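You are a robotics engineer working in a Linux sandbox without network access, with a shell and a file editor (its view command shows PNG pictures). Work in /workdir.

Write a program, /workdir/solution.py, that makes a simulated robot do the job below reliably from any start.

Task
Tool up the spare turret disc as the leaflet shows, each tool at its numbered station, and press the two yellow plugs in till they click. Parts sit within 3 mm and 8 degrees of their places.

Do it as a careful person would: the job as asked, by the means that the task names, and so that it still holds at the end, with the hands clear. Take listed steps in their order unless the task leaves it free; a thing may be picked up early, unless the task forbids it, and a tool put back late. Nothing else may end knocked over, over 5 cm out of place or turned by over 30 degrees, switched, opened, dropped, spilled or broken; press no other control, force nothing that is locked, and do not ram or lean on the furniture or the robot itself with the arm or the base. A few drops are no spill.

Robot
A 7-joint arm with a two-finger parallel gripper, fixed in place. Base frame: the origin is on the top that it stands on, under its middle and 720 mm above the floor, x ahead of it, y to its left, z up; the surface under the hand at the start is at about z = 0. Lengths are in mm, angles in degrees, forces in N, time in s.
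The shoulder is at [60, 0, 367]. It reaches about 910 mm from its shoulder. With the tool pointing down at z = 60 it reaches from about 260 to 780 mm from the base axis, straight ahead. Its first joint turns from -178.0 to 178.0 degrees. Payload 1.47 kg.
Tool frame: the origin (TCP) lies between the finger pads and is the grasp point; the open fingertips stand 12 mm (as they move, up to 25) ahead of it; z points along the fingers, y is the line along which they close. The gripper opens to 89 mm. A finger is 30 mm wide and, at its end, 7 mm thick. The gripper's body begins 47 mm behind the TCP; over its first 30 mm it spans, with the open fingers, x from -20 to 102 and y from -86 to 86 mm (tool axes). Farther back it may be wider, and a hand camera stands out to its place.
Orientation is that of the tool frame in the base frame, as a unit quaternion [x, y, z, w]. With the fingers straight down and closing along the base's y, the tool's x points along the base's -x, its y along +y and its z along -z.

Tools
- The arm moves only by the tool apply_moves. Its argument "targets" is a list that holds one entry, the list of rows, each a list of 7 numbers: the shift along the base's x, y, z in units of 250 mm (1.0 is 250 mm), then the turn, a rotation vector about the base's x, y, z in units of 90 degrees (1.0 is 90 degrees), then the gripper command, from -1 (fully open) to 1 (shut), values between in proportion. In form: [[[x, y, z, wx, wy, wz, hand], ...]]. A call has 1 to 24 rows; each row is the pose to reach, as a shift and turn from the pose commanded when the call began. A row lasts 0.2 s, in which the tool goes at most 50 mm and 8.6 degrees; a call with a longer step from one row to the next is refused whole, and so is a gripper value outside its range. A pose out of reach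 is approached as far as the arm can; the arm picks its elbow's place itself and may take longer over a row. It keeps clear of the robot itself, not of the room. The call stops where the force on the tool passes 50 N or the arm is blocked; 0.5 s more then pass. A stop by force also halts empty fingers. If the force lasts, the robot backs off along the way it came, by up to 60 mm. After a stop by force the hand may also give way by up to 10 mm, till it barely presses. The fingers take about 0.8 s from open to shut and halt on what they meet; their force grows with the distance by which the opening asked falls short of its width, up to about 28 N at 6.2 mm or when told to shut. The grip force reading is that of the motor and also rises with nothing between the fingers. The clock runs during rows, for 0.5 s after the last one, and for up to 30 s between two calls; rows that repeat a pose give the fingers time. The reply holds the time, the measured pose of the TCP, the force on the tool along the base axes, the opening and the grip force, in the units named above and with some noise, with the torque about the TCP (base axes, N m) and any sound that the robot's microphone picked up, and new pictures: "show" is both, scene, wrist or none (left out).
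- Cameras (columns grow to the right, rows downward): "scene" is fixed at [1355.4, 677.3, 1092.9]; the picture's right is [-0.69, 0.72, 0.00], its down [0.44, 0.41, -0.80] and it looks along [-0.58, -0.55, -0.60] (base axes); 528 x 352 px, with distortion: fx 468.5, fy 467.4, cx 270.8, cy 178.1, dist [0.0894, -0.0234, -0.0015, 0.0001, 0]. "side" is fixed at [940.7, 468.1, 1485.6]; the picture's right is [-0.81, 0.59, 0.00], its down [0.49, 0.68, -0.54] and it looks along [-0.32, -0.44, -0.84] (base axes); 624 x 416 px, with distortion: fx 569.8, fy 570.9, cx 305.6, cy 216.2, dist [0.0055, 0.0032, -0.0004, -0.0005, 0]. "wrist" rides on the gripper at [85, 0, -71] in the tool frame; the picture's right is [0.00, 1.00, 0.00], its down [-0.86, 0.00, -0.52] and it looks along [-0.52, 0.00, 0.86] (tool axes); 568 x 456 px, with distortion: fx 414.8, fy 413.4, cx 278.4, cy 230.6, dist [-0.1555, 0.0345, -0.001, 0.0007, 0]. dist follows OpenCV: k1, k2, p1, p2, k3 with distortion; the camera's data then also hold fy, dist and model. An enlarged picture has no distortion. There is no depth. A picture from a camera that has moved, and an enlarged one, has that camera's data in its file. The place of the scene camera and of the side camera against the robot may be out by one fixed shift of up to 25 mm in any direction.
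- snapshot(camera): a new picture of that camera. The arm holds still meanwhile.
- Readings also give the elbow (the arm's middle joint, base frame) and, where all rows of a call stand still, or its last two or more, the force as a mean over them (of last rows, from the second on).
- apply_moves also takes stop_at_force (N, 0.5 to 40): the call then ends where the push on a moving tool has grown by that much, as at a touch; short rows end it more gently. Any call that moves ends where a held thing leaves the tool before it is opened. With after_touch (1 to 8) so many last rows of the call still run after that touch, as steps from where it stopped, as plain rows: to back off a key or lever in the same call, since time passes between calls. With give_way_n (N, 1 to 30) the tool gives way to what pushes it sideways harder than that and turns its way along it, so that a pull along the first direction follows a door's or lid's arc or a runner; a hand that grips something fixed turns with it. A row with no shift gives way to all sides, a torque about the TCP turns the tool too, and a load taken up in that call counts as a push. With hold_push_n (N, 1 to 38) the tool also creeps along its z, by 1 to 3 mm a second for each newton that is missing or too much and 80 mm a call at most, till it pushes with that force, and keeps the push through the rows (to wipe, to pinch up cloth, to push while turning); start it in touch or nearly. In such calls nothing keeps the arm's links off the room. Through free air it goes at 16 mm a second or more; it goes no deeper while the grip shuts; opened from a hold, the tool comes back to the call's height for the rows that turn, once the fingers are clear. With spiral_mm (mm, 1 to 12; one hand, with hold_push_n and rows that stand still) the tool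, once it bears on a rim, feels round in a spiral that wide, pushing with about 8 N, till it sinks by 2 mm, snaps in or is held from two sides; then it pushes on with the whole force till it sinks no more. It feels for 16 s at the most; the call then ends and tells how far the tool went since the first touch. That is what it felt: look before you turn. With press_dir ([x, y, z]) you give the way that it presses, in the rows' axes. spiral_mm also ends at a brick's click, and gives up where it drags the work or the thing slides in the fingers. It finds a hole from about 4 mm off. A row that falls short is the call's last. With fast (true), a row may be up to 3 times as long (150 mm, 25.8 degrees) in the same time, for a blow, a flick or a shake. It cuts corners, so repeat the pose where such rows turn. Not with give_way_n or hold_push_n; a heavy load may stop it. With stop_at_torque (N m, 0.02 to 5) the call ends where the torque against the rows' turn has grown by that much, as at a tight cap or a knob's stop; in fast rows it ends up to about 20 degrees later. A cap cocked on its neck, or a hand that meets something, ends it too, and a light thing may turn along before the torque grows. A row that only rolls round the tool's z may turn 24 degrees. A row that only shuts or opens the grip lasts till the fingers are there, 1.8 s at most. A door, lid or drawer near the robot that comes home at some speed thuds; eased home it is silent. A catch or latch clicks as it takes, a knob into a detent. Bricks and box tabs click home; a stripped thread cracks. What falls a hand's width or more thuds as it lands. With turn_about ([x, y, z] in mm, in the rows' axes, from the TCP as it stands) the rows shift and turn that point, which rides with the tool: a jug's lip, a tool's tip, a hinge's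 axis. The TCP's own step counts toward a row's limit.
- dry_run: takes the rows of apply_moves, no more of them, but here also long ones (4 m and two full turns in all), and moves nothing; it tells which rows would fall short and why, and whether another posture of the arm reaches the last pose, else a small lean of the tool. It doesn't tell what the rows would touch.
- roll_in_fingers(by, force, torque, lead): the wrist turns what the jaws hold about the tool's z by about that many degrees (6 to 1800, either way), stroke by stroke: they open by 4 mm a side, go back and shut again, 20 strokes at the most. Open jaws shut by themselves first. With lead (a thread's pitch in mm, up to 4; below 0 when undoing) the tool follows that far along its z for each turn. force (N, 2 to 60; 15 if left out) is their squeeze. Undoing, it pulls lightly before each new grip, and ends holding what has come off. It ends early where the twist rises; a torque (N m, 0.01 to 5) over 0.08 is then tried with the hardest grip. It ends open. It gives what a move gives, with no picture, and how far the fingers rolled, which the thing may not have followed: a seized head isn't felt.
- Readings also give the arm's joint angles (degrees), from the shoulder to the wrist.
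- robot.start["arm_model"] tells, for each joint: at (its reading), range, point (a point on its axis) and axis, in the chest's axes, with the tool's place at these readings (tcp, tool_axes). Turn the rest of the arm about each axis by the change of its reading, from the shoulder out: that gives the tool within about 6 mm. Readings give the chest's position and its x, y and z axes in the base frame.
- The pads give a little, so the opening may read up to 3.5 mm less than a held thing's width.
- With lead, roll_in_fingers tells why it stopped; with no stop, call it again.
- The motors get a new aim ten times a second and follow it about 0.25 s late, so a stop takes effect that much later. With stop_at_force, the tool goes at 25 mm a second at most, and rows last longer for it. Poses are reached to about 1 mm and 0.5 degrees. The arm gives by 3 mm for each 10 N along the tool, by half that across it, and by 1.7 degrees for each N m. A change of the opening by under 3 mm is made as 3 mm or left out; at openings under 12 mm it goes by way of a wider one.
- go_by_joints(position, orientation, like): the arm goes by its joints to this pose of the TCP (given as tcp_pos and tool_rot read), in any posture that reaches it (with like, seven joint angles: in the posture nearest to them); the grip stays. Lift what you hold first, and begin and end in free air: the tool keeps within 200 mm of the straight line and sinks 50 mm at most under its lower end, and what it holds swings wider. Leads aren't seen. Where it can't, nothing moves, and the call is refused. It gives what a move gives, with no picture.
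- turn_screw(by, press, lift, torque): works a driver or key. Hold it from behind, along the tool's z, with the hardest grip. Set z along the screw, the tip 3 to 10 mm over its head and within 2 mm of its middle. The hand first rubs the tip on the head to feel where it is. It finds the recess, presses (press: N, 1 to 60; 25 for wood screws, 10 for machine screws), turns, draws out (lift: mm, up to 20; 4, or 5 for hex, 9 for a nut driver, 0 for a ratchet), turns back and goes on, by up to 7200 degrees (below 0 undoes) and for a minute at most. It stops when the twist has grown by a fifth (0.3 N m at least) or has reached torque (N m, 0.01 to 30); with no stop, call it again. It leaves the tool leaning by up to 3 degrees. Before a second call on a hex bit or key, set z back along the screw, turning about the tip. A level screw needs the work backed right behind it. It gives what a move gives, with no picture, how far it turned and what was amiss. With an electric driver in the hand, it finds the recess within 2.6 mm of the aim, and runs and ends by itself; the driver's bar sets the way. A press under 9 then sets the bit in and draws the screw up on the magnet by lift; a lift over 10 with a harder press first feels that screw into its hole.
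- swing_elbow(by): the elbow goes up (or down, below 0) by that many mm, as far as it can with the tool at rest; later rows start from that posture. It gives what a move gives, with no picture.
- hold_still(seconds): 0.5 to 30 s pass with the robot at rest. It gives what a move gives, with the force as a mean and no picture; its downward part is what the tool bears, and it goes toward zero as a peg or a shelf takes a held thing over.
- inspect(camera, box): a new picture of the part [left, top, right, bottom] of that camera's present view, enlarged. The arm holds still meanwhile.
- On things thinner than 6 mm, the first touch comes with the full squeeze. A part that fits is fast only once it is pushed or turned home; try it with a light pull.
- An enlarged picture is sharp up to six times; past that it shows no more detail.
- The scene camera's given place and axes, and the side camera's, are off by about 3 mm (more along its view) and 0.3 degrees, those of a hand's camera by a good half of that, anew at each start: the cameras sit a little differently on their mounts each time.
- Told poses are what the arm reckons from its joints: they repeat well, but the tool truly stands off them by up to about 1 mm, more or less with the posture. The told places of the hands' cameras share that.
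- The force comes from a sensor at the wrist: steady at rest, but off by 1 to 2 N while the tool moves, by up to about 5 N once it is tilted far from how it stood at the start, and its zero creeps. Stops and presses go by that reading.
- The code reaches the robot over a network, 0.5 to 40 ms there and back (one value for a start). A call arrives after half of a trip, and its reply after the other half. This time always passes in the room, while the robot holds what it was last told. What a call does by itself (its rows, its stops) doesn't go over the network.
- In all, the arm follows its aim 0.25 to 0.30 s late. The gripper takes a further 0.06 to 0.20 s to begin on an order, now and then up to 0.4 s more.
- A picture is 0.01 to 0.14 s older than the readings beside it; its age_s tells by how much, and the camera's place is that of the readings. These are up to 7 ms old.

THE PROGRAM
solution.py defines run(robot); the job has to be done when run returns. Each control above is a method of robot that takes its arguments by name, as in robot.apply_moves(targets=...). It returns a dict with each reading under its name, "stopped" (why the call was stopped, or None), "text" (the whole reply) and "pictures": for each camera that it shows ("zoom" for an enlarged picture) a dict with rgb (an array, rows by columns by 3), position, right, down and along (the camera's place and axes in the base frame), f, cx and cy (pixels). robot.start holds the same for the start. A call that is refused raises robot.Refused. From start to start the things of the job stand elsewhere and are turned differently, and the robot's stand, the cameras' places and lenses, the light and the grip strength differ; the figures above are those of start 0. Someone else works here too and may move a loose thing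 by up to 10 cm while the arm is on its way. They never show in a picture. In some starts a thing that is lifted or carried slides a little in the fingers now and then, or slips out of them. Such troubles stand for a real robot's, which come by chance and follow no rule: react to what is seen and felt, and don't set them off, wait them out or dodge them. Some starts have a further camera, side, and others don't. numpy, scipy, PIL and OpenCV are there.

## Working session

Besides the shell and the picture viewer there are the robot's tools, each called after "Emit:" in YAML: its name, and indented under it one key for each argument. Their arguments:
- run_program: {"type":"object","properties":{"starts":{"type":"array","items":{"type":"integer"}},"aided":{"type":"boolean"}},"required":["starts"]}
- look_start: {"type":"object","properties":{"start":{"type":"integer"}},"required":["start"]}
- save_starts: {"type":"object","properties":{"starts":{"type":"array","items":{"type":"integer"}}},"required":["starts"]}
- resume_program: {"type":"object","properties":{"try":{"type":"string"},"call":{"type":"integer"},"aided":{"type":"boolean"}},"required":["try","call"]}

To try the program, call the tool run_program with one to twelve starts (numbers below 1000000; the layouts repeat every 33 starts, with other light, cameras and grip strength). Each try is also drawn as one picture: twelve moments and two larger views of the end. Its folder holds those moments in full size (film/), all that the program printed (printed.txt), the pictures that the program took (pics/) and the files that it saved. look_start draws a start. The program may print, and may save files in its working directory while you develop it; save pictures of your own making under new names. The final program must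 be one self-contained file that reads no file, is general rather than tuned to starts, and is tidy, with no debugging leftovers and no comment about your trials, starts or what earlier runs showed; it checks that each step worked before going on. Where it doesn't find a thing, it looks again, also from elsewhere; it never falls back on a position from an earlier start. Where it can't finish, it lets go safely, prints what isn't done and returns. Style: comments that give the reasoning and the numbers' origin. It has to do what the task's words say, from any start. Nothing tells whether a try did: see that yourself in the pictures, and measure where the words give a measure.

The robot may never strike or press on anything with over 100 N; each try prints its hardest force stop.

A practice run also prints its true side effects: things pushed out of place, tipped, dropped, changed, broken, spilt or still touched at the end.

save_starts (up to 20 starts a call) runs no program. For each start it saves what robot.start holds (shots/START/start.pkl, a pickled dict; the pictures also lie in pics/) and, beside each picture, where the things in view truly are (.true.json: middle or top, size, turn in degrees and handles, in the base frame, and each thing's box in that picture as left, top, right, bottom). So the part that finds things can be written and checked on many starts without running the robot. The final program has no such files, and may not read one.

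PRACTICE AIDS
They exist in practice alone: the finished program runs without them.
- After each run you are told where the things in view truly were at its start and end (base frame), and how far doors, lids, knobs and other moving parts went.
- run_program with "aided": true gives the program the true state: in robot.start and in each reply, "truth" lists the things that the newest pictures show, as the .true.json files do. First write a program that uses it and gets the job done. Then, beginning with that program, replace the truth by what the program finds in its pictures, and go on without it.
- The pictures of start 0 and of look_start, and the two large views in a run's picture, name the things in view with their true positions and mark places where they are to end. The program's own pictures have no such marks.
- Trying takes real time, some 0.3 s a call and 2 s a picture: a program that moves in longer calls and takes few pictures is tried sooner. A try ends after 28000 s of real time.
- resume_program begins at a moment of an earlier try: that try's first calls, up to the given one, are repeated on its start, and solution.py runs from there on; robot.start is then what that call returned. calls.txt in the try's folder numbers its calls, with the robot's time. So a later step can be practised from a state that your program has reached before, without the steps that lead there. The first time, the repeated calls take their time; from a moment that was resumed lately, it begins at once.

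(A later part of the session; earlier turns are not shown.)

```bash
cd /workdir && cat src/30_vision.py
```

```text
# -------------------------------------------------------------------- seeing

CAMERA_MOUNT = pose((85, 0, -71), turn(Y, -31) @ turn(Z, 90))  # as told; axes: right, down, along


class Camera:
    """The hand camera's lens, and what has been learnt of it: its true seat, and the colour of wood."""

    def __init__(self, shot):
        self.height, self.width = shot["rgb"].shape[:2]
        self.f, self.centre = np.array([shot["f"], shot.get("fy", shot["f"])]), np.array([shot["cx"], shot["cy"]])
        self.dist = np.array(shot.get("dist", np.zeros(5)), float)
        pixels = np.dstack(np.meshgrid(np.arange(self.width), np.arange(self.height))).reshape(-1, 1, 2)
        lens = np.array([[self.f[0], 0, self.centre[0]], [0, self.f[1], self.centre[1]], [0, 0, 1]])
        flat = cv2.undistortPointsIter(pixels.astype(float), lens, self.dist, None, None, (cv2.TERM_CRITERIA_COUNT, 20, 0))
        self.rays = np.float32(np.dstack([flat.reshape(self.height, self.width, 2), np.ones((self.height, self.width))]))
        self.seat = np.eye(4)
        self.wood = np.array([5.1, 0.18, 0.38])

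    def project(self, points):
        return np.stack(self.columns_and_rows(points), -1)

    def columns_and_rows(self, points):
        """Where points in the camera's frame show; what is behind it lands far outside."""
        depth = np.maximum(points[..., 2], 1.0)
        x, y = points[..., 0] / depth, points[..., 1] / depth
        k1, k2, p1, p2, k3 = self.dist
        r2 = np.minimum(x * x + y * y, 2.0)
        scale = 1 + r2 * (k1 + r2 * (k2 + r2 * k3)) + 2 * (p1 * y + p2 * x)
        return (x * scale + p2 * r2) * self.f[0] + self.centre[0], (y * scale + p1 * r2) * self.f[1] + self.centre[1]


def log_colours(rgb):
    """Brightness, red against green and green against blue, as logarithms; the 20 damps grain in the dark."""
    r, g, b = np.moveaxis(np.log(rgb + 20), -1, 0)
    return np.stack([(r + g + b) / 3, r - g, g - b], -1)


class Picture:
    """A picture of the hand camera, with the hand as it then stood."""

    def __init__(self, camera, shot, gap):
        self.camera, self.rgb = camera, shot["rgb"]
        axes = np.column_stack([shot["right"], shot["down"], shot["along"]])
        self.told = pose(shot["position"], Rotation.from_matrix(axes).as_matrix())
        self.hand = Body(hand_shape(round(gap)), self.told @ inverse(CAMERA_MOUNT))
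        self.smooth = cv2.GaussianBlur(self.rgb.astype(np.float32), (0, 0), 0.8)
        # Exposure and white balance float, so colours are taken against the table's wood.
        some = log_colours(self.smooth[::4, ::4]).reshape(-1, 3)
        for width in (1.0, 0.5):
            wooden = (abs(some - camera.wood) < width * np.array([0.6, 0.15, 0.22])).all(1)
            if wooden.mean() > 0.04:
                camera.wood = np.median(some[wooden], axis=0)
        self.wood = np.float32(camera.wood)

    @property
    def pose(self):
        return self.told @ self.camera.seat

    @property
    def eye(self):
        return self.pose[:3, 3]

    def pixels(self, points):
        return self.camera.project(place(inverse(self.pose), points))


def likelihoods(colours):
    """Log density of each finish at each colour, over a floor that stands for glints and stray things."""
    fits, channels = np.full((len(FINISHES), len(colours)), -1.5, np.float32), colours.T.copy()
    for fit, looks in zip(fits, FINISHES.values()):
        for mean, spread in np.float32(looks)[..., None]:
            np.maximum(fit, -0.5 * (((channels - mean) / spread) ** 2).sum(0) - np.log(spread).sum(), out=fit)
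    return fits


class Window:
    """A picture, or its part round a place, beside what the known bodies would show there.

    `gain[paint]` tells for each pixel how much better that paint explains it than they do.
    """

    def __init__(self, picture, bodies, about=None, radius=0, cells=150):
        self.picture, camera = picture, picture.camera
        low, high = np.zeros(2), np.array([camera.width, camera.height])
        if about is not None:
            ball = picture.pixels(about + radius * DIRECTIONS)
            low, high = np.clip(ball.min(0), 0, high - 1), np.clip(ball.max(0), 1, high)
        self.range = 1.0 if about is None else norm(about - picture.eye)
        self.stride = int(np.ceil((high - low).max() / cells))
        self.low = low.astype(int)
        self.cut = tuple(slice(a, int(np.ceil(b)), self.stride) for a, b in zip(self.low[::-1], high[::-1]))
        rays = camera.rays[self.cut]
        self.size = np.array(rays.shape[1::-1])
        self.depth = np.full(self.size.prod(), 1e5, np.float32)
        self.paint = np.full(self.size.prod(), PAINT["any"], np.uint8)
        self._draw([picture.hand, *bodies], rays.reshape(-1, 3))
        # Where two paints meet, the pixels are a blend and tell nothing.
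        labels, brush = self.paint.reshape(rays.shape[:2]), np.ones((3 if self.stride > 1 else 4,) * 2)
        self.telling = ((cv2.erode(labels, brush) == cv2.dilate(labels, brush)) & (labels != PAINT["any"])).ravel()

    def _draw(self, bodies, rays):
        ways = unit(rays)
        for body in bodies:
            camera = inverse(body.pose) @ self.picture.pose
            R, eye = camera[:3, :3], camera[:3, 3]
            for piece in body.shape.pieces:
                to = np.float32((piece.middle - eye) @ R)
                slack = to @ to - piece.radius ** 2
                near = np.flatnonzero(ways @ to > (np.sqrt(slack) if slack > 0 else -np.inf))
                for some in in_lots(near, 2000):
                    turned = rays[some] @ R.T
                    depth, entries = piece.cast(eye, turned)
                    front = depth < self.depth[some]
                    self.depth[some[front]] = depth[front]
                    paints = piece.paints[entries[:, front].argmax(0)]
                    self.paint[some[front]] = body.shape.marked(eye + depth[front, None] * turned[front], paints)

    def colours(self):
        return log_colours(self.picture.smooth[self.cut]).reshape(-1, 3) - self.picture.wood

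    @cached_property
    def gain(self):
        fits = likelihoods(self.colours())
        known = np.take_along_axis(fits, self.paint[None], 0)
        # Each paint is judged by how far it falls short of the best, and by no more than a factor of e**4.
        floor = np.maximum(known, fits[[PAINT[kind.paint] for kind in KINDS]].max(0)) - 4
        gain = np.minimum(np.maximum(fits, floor) - np.maximum(known, floor), 4) / 4
        gain[PAINT["any"]] = 0
        return np.float16(gain * self.telling)

    def look_up(self, points):
        """For points in the camera's frame: their cells, and which of them lie open to view."""
        column, row = (np.rint((at - low) / self.stride).astype(int)
                       for at, low in zip(self.picture.camera.columns_and_rows(points), self.low))
        inside = (column >= 0) & (column < self.size[0]) & (row >= 0) & (row < self.size[1])
        index = (row * self.size[0] + column) * inside
        return index, inside & (points[..., 2] < self.depth[index] + 4)


def windows_on(pictures, bodies, about, radius, most=5):
    """Windows round a place, of the pictures that show most of it."""
    def shown(picture):
        ball = picture.pixels(about + 0.5 * radius * DIRECTIONS)
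        return ((ball > 0) & (ball < picture.rgb.shape[1::-1])).all(1).mean()

    nearest = sorted((p for p in pictures if shown(p) > 0.25), key=lambda p: norm(p.eye - about))
    windows = [Window(picture, bodies, about, radius) for picture in nearest[:most + 4]]
    core = about + 0.4 * radius * DIRECTIONS
    core[:, 2] = abs(core[:, 2])

    def worth(window):
        index, shows = window.look_up(place(inverse(window.picture.pose), core))
        return (shows & window.telling[index]).mean() / norm(window.picture.eye - about)

    return sorted(windows, key=worth, reverse=True)[:most]


def evidence(shape, poses, windows, every=1):
    """For each pose: the area (mm2, summed over the windows) that speaks for it less the area that
    speaks against it, and the whole area that was in view."""
    points, normals, paints, areas = shape.skin
    points, normals, paints = points[::every], normals[::every], paints[::every]
    total, seen = np.zeros((2, len(poses)))
    back = inverse(poses)
    for window in windows:
        eye = place(back, window.picture.eye)
        facing = (eye @ normals.T - (points * normals).sum(1)) / norm(eye - shape.middle)[:, None]
        shown = areas[((eye - shape.middle) @ DIRECTIONS.T).argmax(1), ::every] * np.maximum(facing, 0) * every
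        some = np.flatnonzero(shown > 0)
        k, j = np.divmod(some, len(points))
        seen_at = place(inverse(window.picture.pose) @ poses, points).reshape(-1, 3).take(some, axis=0)
        index, shows = window.look_up(seen_at)
        weight = shown.take(some) * (window.range / norm(seen_at)) ** 2 * (shows & window.telling[index])
        total += np.bincount(k, weight * window.gain[paints[j], index], len(poses))
        seen += np.bincount(k, weight, len(poses))
    return total, seen


def agreement_of(body, windows):
    """The share of the body's seen area that speaks for it (below 0: against it), and that area."""
    total, seen = evidence(body.shape, body.pose[None], windows)
    return total[0] / (seen[0] + 1), seen[0]


def as_matrix(spread):
    return np.diag(spread) if np.ndim(spread) == 1 else spread


def climb(shape, seeds, windows, spread, settle=lambda poses: poses, oddness=lambda poses: 0):
    """Random hill climbing from several poses at once, in ever smaller steps; the weaker ones drop out.

    `spread` is the first size of the steps (see fit_edges); `settle` sets poses down.
    Returns the best pose, its evidence, and the share of its area that agrees.
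    """
    random = np.random.default_rng(0)
    for size in np.geomspace(1, 0.12, 9):
        steps = random.normal(size=(len(seeds), 28, 6)) * size
        steps[:, 0] = 0
        steps[:, 1:10, 3:] = 0
        steps = steps @ as_matrix(spread).T
        tries = settle(nudged(seeds[:, None], place(seeds, shape.middle)[:, None], steps).reshape(-1, 4, 4))
        total, seen = evidence(shape, tries, windows, 2 if size > 0.4 else 1)
        total -= oddness(tries) * abs(total)
        best = total.reshape(len(seeds), -1).argmax(1) + 28 * np.arange(len(seeds))
        best = best[np.argsort(-total[best])][:max(2, len(seeds) * 3 // 4)]
        seeds = tries[best]
    return seeds[0], total[best[0]], total[best[0]] / (seen[best[0]] + 1)


def edge_terms(body, window, reach):
    """Matches the body's edges to colour steps up to `reach` pixels to their side.

    Returns for each edge point the pixels that it should move, how clear that step is, how much edge it
    stands for, its place in the camera's frame, and how many pixels a shift by 1 mm along each axis is worth.
    """
    picture, project = window.picture, window.picture.camera.project
    points, ways, lengths = body.shape.seen_edges(place(inverse(body.pose), picture.eye))
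    to_camera = inverse(picture.pose) @ body.pose
    points, ways = place(to_camera, points), ways @ to_camera[:3, :3].T
    pixels = project(points)
    along = project(points + 0.1 * ways) - pixels
    across = unit(along)[:, ::-1] * [1, -1]
    keep = np.ones(len(points), bool)
    for side in (-1, 1):  # both sides of the edge must be clear of the fingers and of nearer things
        aside = np.column_stack([across, 0 * lengths]) * points[:, 2:] * side * (reach + 2) / picture.camera.f[0]
        keep &= window.look_up((points + aside) * (1 - 8 / points[:, 2:]))[1]
    keep &= window.look_up(points)[1]
    points, pixels, across, spans = points[keep], pixels[keep], across[keep], (10 * norm(along) * lengths)[keep]
    if not keep.any():
        return spans, spans, spans, points, points
    steps = np.arange(-reach - 1.5, reach + 1.6, 0.5)
    profile = 0
    for beside in (-1, 0, 1):
        spots = np.float32(pixels[:, None] + steps[:, None] * across[:, None] + beside * across[:, None, ::-1] * [1, -1])
        profile += cv2.remap(picture.smooth, spots[..., 0], spots[..., 1], cv2.INTER_LINEAR, None, cv2.BORDER_REPLICATE) / 3
    rise, steps = norm(profile[:, 2:] - profile[:, :-2]), steps[2:-2]
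    before, here, after = rise[:, :-2], rise[:, 1:-1], rise[:, 2:]
    contrast = here * (here >= before) * (here >= after) / (profile[:, 2:-2].mean(-1) + 40)
    best = np.arange(len(rise)), (np.minimum(contrast, 0.18) * np.exp(-(steps / (0.85 * reach)) ** 2)).argmax(1)
    bend = np.minimum(before[best] - 2 * here[best] + after[best], -1e-6)
    moves = steps[best[1]] + np.clip(0.25 * (before[best] - after[best]) / bend, -0.25, 0.25)
    rates = np.column_stack([((project(points + 0.1 * axis) - pixels) * across).sum(1) * 10 for axis in (X, Y, Z)])
    return moves, np.clip((contrast[best] - 0.02) / 0.07, 0, 1), np.minimum(spans / 4, 1), points, rates


def fit_edges(body, windows, spread, reaches=(6, 4, 3, 2, 2), seat_spread=(0,) * 6):
    """Moves the body till its edges lie on those of the pictures (Gauss-Newton with a robust loss).

    `spread` is how far it is expected to move along and about the base's axes, or a 6x6 matrix
    whose columns are such moves.  With `seat_spread` the camera's seat is corrected as well.
    Returns the fitted body, the share of clear edges that match, and the pose's 6x6 covariance.
    """
    camera = windows[0].picture.camera
    freedom = np.zeros((12, 12))
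    freedom[:6, :6] = as_matrix(spread)
    freedom[6:, 6:] = as_matrix(seat_spread)
    gone = np.zeros(12)
    for reach in reaches:
        terms = []
        for window in windows:
            *found, points, rates = edge_terms(body, window, reach)
            R = window.picture.pose[:3, :3]
            levers = place(window.picture.pose, points) - body.middle
            terms.append(np.column_stack([*found, rates @ R.T, np.radians(np.cross(levers, rates @ R.T)),
                                          -rates, -np.radians(np.cross(points, rates))]))
        terms = np.vstack(terms)
        (moves, clear, sizes), J = terms[:, :3].T, terms[:, 3:] @ freedom
        step = np.zeros(12)
        for _ in range(6):
            # Neighbouring points err alike, so each counts as a measurement good to 1.5 pixels only.
            trust = clear * sizes / (1 + ((moves - J @ step) / (0.3 * reach)) ** 2) / 1.5 ** 2
            doubt = np.linalg.inv(J.T @ (J * trust[:, None]) + np.eye(12))
            step = doubt @ (J.T @ (trust * moves) - gone)
        gone += step
        twist = freedom @ step
        body = Body(body.shape, nudged(body.pose, body.middle, twist[:6]))
        camera.seat = camera.seat @ pose(twist[6:9], turn(twist[9:]))
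    matched = (clear * sizes) @ (abs(moves - J @ step) < 0.8) / (sizes.sum() + 1)
    return body, matched, (freedom @ doubt @ freedom.T)[:6, :6]


def seat_camera(pictures, body, windows_for):
    """Finds how the camera truly sits on the hand, and returns the body fitted with that.

    The open fingers tell its shift.  A body seen with the hand turned several ways tells its tilt.
    """
    camera, pads, seats = pictures[0].camera, open_pads(), []
    for picture in pictures:
        camera.seat = np.eye(4)
        fit_edges(Body(pads, picture.hand.pose), [Window(picture, [])], np.zeros(6), (16, 12, 8, 5, 3, 2), (3, 3, 6, 0, 0, 0))
        seats.append(camera.seat)
    camera.seat = np.median(seats, axis=0)
    tilts = np.zeros((6, 6))  # about the finger tips, which so stay where they were seen
    tilts[:, 3:] = 0.3 * np.vstack([np.radians(np.cross(place(inverse(CAMERA_MOUNT), (-15, 0, 10)), np.eye(3))).T, np.eye(3)])
    return fit_edges(body, windows_for(), (3, 3, 1, 0, 0, 2), (10, 8, 6, 4, 3, 2, 2), tilts)[0]


def plan_view(windows, cells, heights, paints):
    """For each paint and height, the mean gain over a grid of places."""
    points = np.float32([np.dstack([cells, np.full(cells.shape[:2], height)]) for height in heights])
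    total, count = np.zeros((len(paints), *points.shape[:-1]), np.float32), np.full(points.shape[:-1], 0.7, np.float32)
    for window in windows:
        for k, layer in enumerate(points):
            index, shows = window.look_up(place(inverse(window.picture.pose), layer))
            shows &= window.telling[index]
            total[:, k] += window.gain[[PAINT[paint] for paint in paints]][:, index] * shows
            count[k] += shows
    return total / count


def cells_over(low, high, step):
    return np.dstack(np.meshgrid(np.arange(low[0], high[0], step), np.arange(low[1], high[1], step), indexing="ij"))


def peaks(values, cells, least):
    """Places where the values are greatest in their neighbourhood, the greatest first."""
    top = (values >= cv2.dilate(values, np.ones((7, 7)))) & (values > least)
    return cells[top][np.argsort(-values[top])]
```

```bash
cd /workdir && cat src/35_scene.py src/40_arm.py
```

```text
# ----------------------------------------------------------------- the scene

def find_table(pictures):
    """The table as the rectangle round the largest stretch of wood at z = 0."""
    cells = cells_over((-1200, -1200), (1200, 1200), 10)
    votes = np.zeros(cells.shape[:2])
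    for picture in pictures:
        window = Window(picture, [Body(MOUNT, np.eye(4))])
        index, shows = window.look_up(place(inverse(picture.pose), np.dstack([cells, 0 * votes])))
        wooden = likelihoods(window.colours())[PAINT["wood"]] > 3
        votes += shows * np.where(wooden[index], 1, -0.4)
    wood = cv2.morphologyEx((votes > 0).astype(np.uint8), cv2.MORPH_OPEN, np.ones((4, 4)))
    count, labels, stats, _ = cv2.connectedComponentsWithStats(wood)
    if count < 2:
        return None
    top = np.isin(labels, 1 + np.flatnonzero(stats[1:, cv2.CC_STAT_AREA] > 0.15 * stats[1:, cv2.CC_STAT_AREA].max()))
    (x, y), (length, width), angle = cv2.minAreaRect(cells[top].astype(np.float32))
    length, width = length / 2 - 30, width / 2 - 30  # short of the edges, where the floor shows
    slab = block((-length, length), (-width, width), (-30, 0), "wood")
    return Body(Shape([slab]), pose((x, y, 0), turn(Z, angle)))


def find_fixture(shape, plan, cells, pictures, bodies):
    """A large thing that stands flat on the table, sought round the broadest patches of its paint in a plan.

    Returns it, or None, and the share of its edges that match.
    """
    unexplained = np.maximum(plan, 0) * (Relief(bodies, 12).under(cells) < 1)
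    x, y, yaw = grid(range(-90, 91, 30), range(-90, 91, 30), range(0, 360, 15)).T
    shifts = pose(np.column_stack([x, y, 0 * x]), turn(Z, yaw)) @ pose(-shape.middle)
    found = [(0, None, 0)]
    for spot in peaks(cv2.GaussianBlur(unexplained, (0, 0), 5), cells, 0.15)[:3]:
        about = np.array([*spot, shape.middle[2]])
        for _ in range(3):  # a patch may be broadest at one end, so the search moves on with what it finds
            windows, seeds = windows_on(pictures, bodies, about, shape.radius + 90), pose(about) @ shifts
            seeds = seeds[np.argsort(-evidence(shape, seeds, windows, 3)[0])[:10]]
            T, total, agreement = climb(shape, seeds, windows, (12, 12, 0, 0, 0, 6))
            if agreement < 0.2:
                break
            body, matched, _ = fit_edges(Body(shape, T), windows, (8, 8, 0, 0, 0, 4), (14, 10, 8, 6, 4, 3, 2))
            found.append((total * matched, body, matched))
            if norm(body.middle - about) < 40:
                break
            about = body.middle
    return max(found, key=lambda f: f[0])[1:]


def read_numbers(disc, pictures):
    """The disc turned so that its x axis points to station 1, and the lead of that reading over the next.

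    The printed numbers are compared with drawn ones.  All stand upright for someone at station 1.
    """
    size, scale = 48, 0.5
    drawn = np.zeros((8, size, size), np.uint8)
    for k, digit in enumerate(drawn):
        cv2.putText(digit, str(k + 1), (10, 39), cv2.FONT_HERSHEY_SIMPLEX, 1.45, 255, 4)
    drawn = cv2.GaussianBlur(np.hstack(drawn).astype(np.float32), (0, 0), 2)
    patch = np.dstack([*(np.mgrid[:size, :size] - size / 2) * scale, np.zeros((size, size))])
    spots = np.hstack([patch + on_disc(k, NUMBER_RADIUS) for k in range(1, 9)])
    turns = [disc.pose @ pose(rot=turn(Z, 45 * k)) for k in range(8)]
    agreement = []
    for T in turns:
        views = [log_colours(cv2.remap(p.smooth, np.float32(p.pixels(place(T, spots))), None, cv2.INTER_LINEAR, None,
                                       cv2.BORDER_REPLICATE))[..., 0] - p.wood[0] for p in pictures]
        agreement.append(np.corrcoef(drawn.ravel(), -np.median(views, axis=0).ravel())[0, 1])
    return Body(DISC, turns[np.argmax(agreement)]), np.diff(np.sort(agreement))[-1]


def holes_of(bodies):
    """The middle and radius of each hole's mouth."""
    return [(place(b.pose, mark.at), mark.radius) for b in bodies for mark in b.shape.marks if mark.depth > 20]


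def resting_poses(kind, spot, holes):
    """Groups of poses in which a part may lie round a spot: one for each way to rest, one for holes."""
    groups = []
    for rest in kind.rests:
        plain = kind.turned and abs(rest[2, 2]) > 0.99
        shifts = np.linspace(-10, 10, 7 if plain else 3)
        x, y, yaw = grid(shifts, shifts, [0] if plain else range(0, 360, 18)).T
        groups.append(pose(np.column_stack([x + spot[0], y + spot[1], 0 * x]), turn(Z, yaw) @ rest) @ pose(-kind.heart))
    return groups + [pose(mouth, turn(Z, np.arange(0, 360, 360 if kind.turned else 10)))
                     for mouth, _ in holes if norm(mouth[:2] - spot[:2]) < 25]


def sharpened(body, windows):
    """The part fitted to the pictures' edges, and the share that match.  One nearly on end is taken to be quite so."""
    fitted, matched, _ = fit_edges(body, windows, (3, 3, 2, 4, 4, 5), (7, 5, 4, 3, 2))
    axis = fitted.pose[:3, 2]
    if abs(axis[2]) > np.cos(np.radians(3.5)):
        righting = np.concatenate([np.zeros(3), rotation_vector(swing(axis, Z * np.sign(axis[2])))])
        fitted = Body(body.shape, nudged(fitted.pose, fitted.middle, righting))
        fitted, matched, _ = fit_edges(fitted, windows, (2, 2, 1, 0, 0, 3), (3, 2, 2))
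    return Body(body.shape, fitted.pose, body.agreement), matched


LOOK_ALIKES = {paint: [kind for kind in KINDS if kind.paint in paints]
               for paints in (("brass", "yellow"), ("black", "steel")) for paint in paints}


class Scene:
    """What is known of the bench: the fixtures, the loose parts, and the parts seated in the disc."""

    def __init__(self):
        self.fixtures, self.loose, self.seated = [Body(MOUNT, np.eye(4))], [], {}
        self.table = self.disc = None

    def firm(self):
        return [*self.fixtures, *[self.disc] * bool(self.disc), *self.seated.values()]

    def bodies(self, but=None):
        return [b for b in self.firm() + self.loose if b is not but]

    def windows(self, pictures, body, most=5):
        """Windows on a body, in which everything else is drawn."""
        return windows_on(pictures, self.bodies(but=body), body.middle, body.shape.radius + 20, most)

    def cells(self, step):
        corners = place(self.table.pose, self.table.shape.corners)
        return cells_over(corners.min(0) - 20, corners.max(0) + 20, step)

    def find_fixtures(self, pictures):
        """Looks for the table and the large things on it, and tells whether all were found."""
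        self.fixtures, self.disc, self.table = self.fixtures[:1], None, find_table(pictures)
        if not self.table:
            return False
        self.fixtures.append(self.table)
        cells, wholes = self.cells(8), [Window(picture, self.fixtures) for picture in pictures]
        sought = [(DISC, "alu", 50), (HOLDER_RACK, "orange", 35), (TOOL_RACK, "slate", 35),
                  (LEAFLET, "paper", 110), (TOOL_LIST, "paper", 110)]
        sure = True
        for shape, paint, height in sought:
            plan = plan_view(wholes, cells, [height], [paint])[0, 0]
            body, matched = find_fixture(shape, plan, cells, pictures, self.bodies())
            note("fixture", paint, matched, body and body.pose[:2, 3], body and heading(body.pose[:3, 0])) #dev
            sure &= matched > 0.25  # a right fit matches about half of the edges
            if shape is DISC:
                self.disc = body
            elif body:
                self.fixtures.append(body)
        return sure

    def refit_fixtures(self, pictures):
        for k, body in list(enumerate(self.fixtures))[2:]:
            self.fixtures[k] = fit_edges(body, self.windows(pictures, body), (3, 3, 0, 0, 0, 1))[0]

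    def guesses(self, kinds, spot, windows, earlier):
        """The parts and poses that the colours at a spot speak for about equally, each with its evidence."""
        ground = Relief(self.firm(), -5)  # narrowed, so that a small error does not set a part on a hole's rim

        def settle(kind, poses):
            outside = np.vstack([kind.corners[::3], kind.skin[0][::4]])
            return raised(poses, -ground.room(place(poses, outside)))

        def best_of(kind, poses, count):
            poses = settle(kind, poses)
            return poses[np.argsort(-evidence(kind, poses, windows, 3)[0])[:count]]

        def climbed(kind, seeds):
            T, total, agreement = climb(kind, seeds, windows, (3, 3, 0, 4, 4, 9), partial(settle, kind), kind.oddness)
            return total, Body(kind, T, agreement)

        def leading(found):
            return [(total, body) for total, body in found if total > max(0.8 * max(t for t, _ in found), 120)]

        found = []
        for kind in kinds:
            seeds = [best_of(kind, group, 2) for group in resting_poses(kind, spot, holes_of(self.firm()))]
            seeds = np.vstack(seeds + ([earlier.pose[None]] if earlier and earlier.shape is kind else []))
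            upright = seeds[:, 2, 2] > 0.9
            found += [climbed(kind, seeds[upright]), climbed(kind, seeds[~upright])]
        found = leading(found)
        return leading(found + [climbed(body.shape, best_of(body.shape, body.pose @ body.shape.twins, 5))
                                for _, body in found if body.pose[2, 2] < 0.9 or not body.shape.turned])

    def identify(self, kinds, spot, windows, earlier=None):
        """The part that best explains what is at a spot, by colours and edges; None if nothing does."""
        best, least = None, 0
        for total, body in self.guesses(kinds, spot, windows, earlier):
            # Shadows and dark sides can pass for a lying part, hardly for an upright one.
            enough = 0.06 if body.pose[2, 2] > 0.98 else 0.2
            views = sum(evidence(body.shape, body.pose[None], [window])[0][0] > 15 for window in windows)
            on_board = Relief(self.fixtures).under(body.middle) > 60  # print is no part
            if body.agreement > 1.4 * enough and (views > 1 or earlier) and not on_board:
                body, matched = sharpened(body, windows)
                body.note = total, body.agreement, matched #dev
                if matched > max(0.3, enough / body.agreement) and total * (0.6 + matched) > least:
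                    best, least = body, total * (0.6 + matched)
        return best

    def find_parts(self, pictures, cells):
        """Adds the parts that these pictures show on a grid of places and that are not yet known.

        Plain paints come first; steel mirrors what is round it, so it is sought in what is left.
        """
        def likely(windows, cells):
            layers = plan_view(windows, cells, (10, 30, 50, 72), paints).max(0)
            return np.max([cv2.GaussianBlur(layer, (0, 0), 1.0) for layer in layers], axis=0)

        for paints, rivals in ((["brass", "yellow"], []), (["black"], ["steel"]), (["steel"], [])):
            wholes = (Window(picture, self.bodies(), cells=300) for picture in pictures)
            for spot in peaks(likely(wholes, cells), cells, 0.15)[:16]:
                windows = windows_on(pictures, self.bodies(), np.array([*spot, 40]), 95)
                if windows and likely(windows, cells_over(spot - 8, spot + 9, 4)).max() > 0.15:
                    body = self.identify([kind for kind in KINDS if kind.paint in paints + rivals], spot, windows)
                    self.loose += [body] * bool(body)

    def revise(self, pictures, about, reach):
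        """Brings what is known within `reach` of a place up to date with close pictures of it."""
        for earlier in [body for body in self.loose if norm((body.middle - about)[:2]) < reach]:
            windows = windows_on(pictures, self.bodies(but=earlier), earlier.middle, 85)
            if windows and agreement_of(earlier, windows)[1] > 250:
                self.loose.remove(earlier)
                body = self.identify(LOOK_ALIKES[earlier.shape.paint], earlier.middle, windows, earlier)
                self.loose += [body] * bool(body)
        self.find_parts(pictures, cells_over(about - reach, about + reach, 4))


# ------------------------------------------------------------------- the arm

OPEN = 89.0


def hand_rot(yaw, pitch=0.0):
    """Fingers down with the camera's side toward `yaw`; `pitch` swings the fingers toward that side."""
    return turn(Z, yaw) @ turn(Y, -pitch) @ np.diag([1.0, -1.0, -1.0])


class Kinematics:
    """Forward and inverse kinematics of the told arm model, for many postures at once."""

    def __init__(self, start):
        model = start["arm_model"]
        chest = pose(start["chest position"], np.transpose(start["chest axes"]))
        self.zero = np.array(model["at"])
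        self.points = place(chest, model["point"])
        self.axes = unit(np.array(model["axis"]) @ chest[:3, :3].T)
        self.tool = chest @ pose(model["tcp"], Rotation.from_matrix(np.transpose(model["tool_axes"])).as_matrix())
        self.shoulder = self.points[0]
        # Well inside the joints' ranges; the elbow stays bent (it is straight at 23 degrees), the
        # upper arm leans back only a little, and the hand stays off the forearm.
        self.low = np.array([-170, -55, -90, 40, -140, -65, -163])
        self.high = np.array([170, 100, 90, 173, 140, 135, 163])

    def links(self, joints):
        """How each link has moved from the model's posture: one pose for each posture and joint."""
        turns = np.radians(joints - self.zero)[..., None] * self.axes
        T = np.zeros((*joints.shape, 4, 4))
        T[..., :3, :3] = Rotation.from_rotvec(turns.reshape(-1, 3)).as_matrix().reshape(*joints.shape, 3, 3)
        T[..., :3, 3] = self.points - (T[..., :3, :3] @ self.points[..., None])[..., 0]
        T[..., 3, 3] = 1
        for k in range(1, 7):
            T[:, k] = T[:, k - 1] @ T[:, k]
        return T

    def forward(self, joints):
        return self.links(joints)[:, -1] @ self.tool

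    def forearm(self, joints):
        """Points along the middle of the arm, from the elbow over the wrist to the flange."""
        links = self.links(joints)
        elbow, wrist, flange = (place(links[:, k], self.points[k]) for k in (3, 5, 6))
        return np.concatenate([np.linspace(elbow, wrist, 8, axis=1), np.linspace(wrist, flange, 3, axis=1)], axis=1)

    def plain_posture(self, tools):
        """A first guess: the arm in one upright plane, elbow up, the last joint making the turn."""
        out = heading(tools[:, :3, 3] - 200 * tools[:, :3, 2] - self.shoulder)
        untilted = Rotation.from_matrix(tools[:, :3, :3] @ hand_rot(0)).as_quat()
        yaw = 2 * np.degrees(np.arctan2(untilted[:, 2], untilted[:, 3]))
        joints = np.tile([0.0, 15, 0, 110, 0, 50, 0], (len(tools), 1))
        joints[:, 0], joints[:, 6] = out, wrap(out - yaw)
        return joints

    def solve(self, tools, guess=None):
        """Postures for a stack of tool poses, and which of them are true and within the limits."""
        joints = self.plain_posture(tools) if guess is None else np.broadcast_to(guess, (len(tools), 7)).copy()
        lever = 250.0  # mm that weigh as much as a radian
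        for step in range(24):
            links = self.links(joints)
            now = links[:, -1] @ self.tool
            miss = np.hstack([(tools - now)[:, :3, 3] / lever,
                              np.radians(rotation_vector(tools[:, :3, :3] @ np.swapaxes(now[:, :3, :3], 1, 2)))])
            axes = (links[..., :3, :3] @ self.axes[..., None])[..., 0]
            points = (links[..., :3, :3] @ self.points[..., None])[..., 0] + links[..., :3, 3]
            J = np.concatenate([np.cross(axes, now[:, None, :3, 3] - points) / lever, axes], axis=2)
            # The spare freedom goes to keeping the two twisting joints near their middles.
            ease = -np.radians(joints) * [0, 0, 0.5, 0, 0.25, 0, 0] * (step < 16)
            rest = miss - (ease[:, None] @ J)[:, 0]
            damping = np.eye(6) * (0.02 if step < 8 else 0.001)
            change = ease + (J @ np.linalg.solve(np.swapaxes(J, 1, 2) @ J + damping, rest[..., None]))[..., 0]
            joints += np.degrees(change) / np.maximum(1, abs(change).max(1, keepdims=True) / 0.5)
            joints[:, 3] = np.maximum(joints[:, 3], 30)
        return joints, (norm(miss) < 0.004) & ((joints > self.low) & (joints < self.high)).all(1)


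class Trouble(Exception):
    """A step did not work out; the job goes on from what is then seen."""

    def __init__(self, what, fell_at=None):
        super().__init__(what)
        self.fell_at = fell_at


class Arm:
    """The robot's controls in terms of poses, with its newest readings."""

    def __init__(self, robot):
        self.robot, self.kinematics = robot, Kinematics(robot.start)
        self.camera = Camera(robot.start["pictures"]["wrist"])
        self.opening = OPEN  # the gap last asked for
        self.held = None  # the part between the fingers, as a body in the tool frame
        self.clicks = 0
        self._note(robot.start)

    def _note(self, reply):
        self.tool = pose(reply["tcp_pos"], Rotation.from_quat(reply["tool_rot"]).as_matrix())
        self.joints, self.gap = np.array(reply["joint angles"]), reply["finger_gap"]
        self.stopped = reply["stopped"]
        self.clicks += bool(re.search("heard:.*(snap|click)", reply["text"]))

    def _rows(self, shifts, turns, **options):
        rows = np.column_stack([shifts / 250, turns / 90, np.full(len(shifts), 1 - 2 * self.opening / OPEN)])
        self._note(self.robot.apply_moves(targets=[rows.tolist()], **options))
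        if self.held and (self.gap < 8 or "left the tool" in str(self.stopped)):
            lost, self.held = self.held, None
            raise Trouble(f"the {lost.shape.name} slipped out of the fingers", place(self.tool, lost.middle))

    def follow(self, poses, pace=0.86, **options):
        """Goes through these poses on straight lines, in rows of that share of the longest allowed."""
        way = np.concatenate([self.tool[None], poses.reshape(-1, 4, 4)])
        rots = Rotation.from_matrix(way[:, :3, :3])
        turns = np.degrees((rots[1:] * rots[:-1].inv()).magnitude())
        steps = np.maximum(norm(np.diff(way[:, :3, 3], axis=0)) / 50, turns / 8.6) / pace
        gone = np.concatenate([[0], np.cumsum(steps + 1e-6)])
        stops = np.linspace(0, gone[-1], int(gone[-1]) + 2)[1:]
        stops = np.append(stops, [gone[-1]] * (not options))  # a row more lets the arm catch up
        rows = pose(np.column_stack([np.interp(stops, gone, c) for c in way[:, :3, 3].T]), Slerp(gone, rots)(stops).as_matrix())
        for some in in_lots(rows, 20):
            self._rows((some - self.tool)[:, :3, 3], rotation_vector(some[:, :3, :3] @ self.tool[:3, :3].T), **options)
            if self.stopped:
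                break

    def sink(self, by, force):
        """Goes straight down, slowly, but no farther than till it pushes with that force."""
        self.follow(raised(self.tool, -by), stop_at_force=force)

    def rise(self, by):
        self.follow(raised(self.tool, by), pace=0.3)

    def push(self, force, twists=(0,) * 8, **options):
        """Pushes straight down with that force, twisting row by row to these angles."""
        turns = np.outer(twists, Z)
        self._rows(0 * turns, turns, hold_push_n=force, press_dir=[0, 0, -1], **options)

    def set_gap(self, gap):
        self.opening = gap
        self._rows(np.zeros((1, 3)), np.zeros((1, 3)))

    def look(self):
        return Picture(self.camera, self.robot.snapshot(camera="wrist")["pictures"]["wrist"], self.gap)

    def is_at(self, tool):
        return norm((tool - self.tool)[:3, 3]) < 5 and norm(rotation_vector(tool[:3, :3] @ self.tool[:3, :3].T)) < 3

    def _go_by_joints(self, tool, joints):
        """Rows let the elbow drift aside; this move also brings it back."""
        try:
            self._note(self.robot.go_by_joints(position=tool[:3, 3].tolist(), like=joints.tolist(),
                                               orientation=Rotation.from_matrix(tool[:3, :3]).as_quat().tolist()))
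        except self.robot.Refused:
            note("refused", joints) #dev
            return False
        return True

    def travel(self, tool, joints, space):
        """Goes to a pose the way that the joints would, lifted as far as it takes to pass over everything.

        The arm cuts corners, so rising, crossing and sinking are calls of their own.
        """
        postures = np.linspace(self.joints, joints, 48)
        way = self.kinematics.forward(postures)
        way[0], way[-1] = self.tool, tool
        cloud = np.vstack([hand_shape(round(gap)).shell for gap in (self.gap, max(self.opening, self.gap))]
                          + ([place(self.held.pose, self.held.shape.shell)] if self.held else []))
        need = np.maximum(space.lift_to_cross(way, postures, cloud), 0)
        need = cv2.dilate(need, np.ones((5, 1))).ravel()
        way = raised(way, np.minimum(np.maximum.accumulate(need), np.maximum.accumulate(need[::-1])[::-1]))
        if way[0, 2, 3] > self.tool[2, 3] + 3:
            self.follow(way[0])
        drifted = abs(self.joints[2]) > 25 and not self.held and need.max() < 10
        if not (drifted and self._go_by_joints(tool, joints)):
            self.follow(way[1:])
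        if not (self.is_at(way[-1]) or self.is_at(tool)):
            raise Trouble(f"the arm did not get there ({self.stopped})")
        if self.tool[2, 3] > tool[2, 3] + 5:
            self.follow(tool)
```

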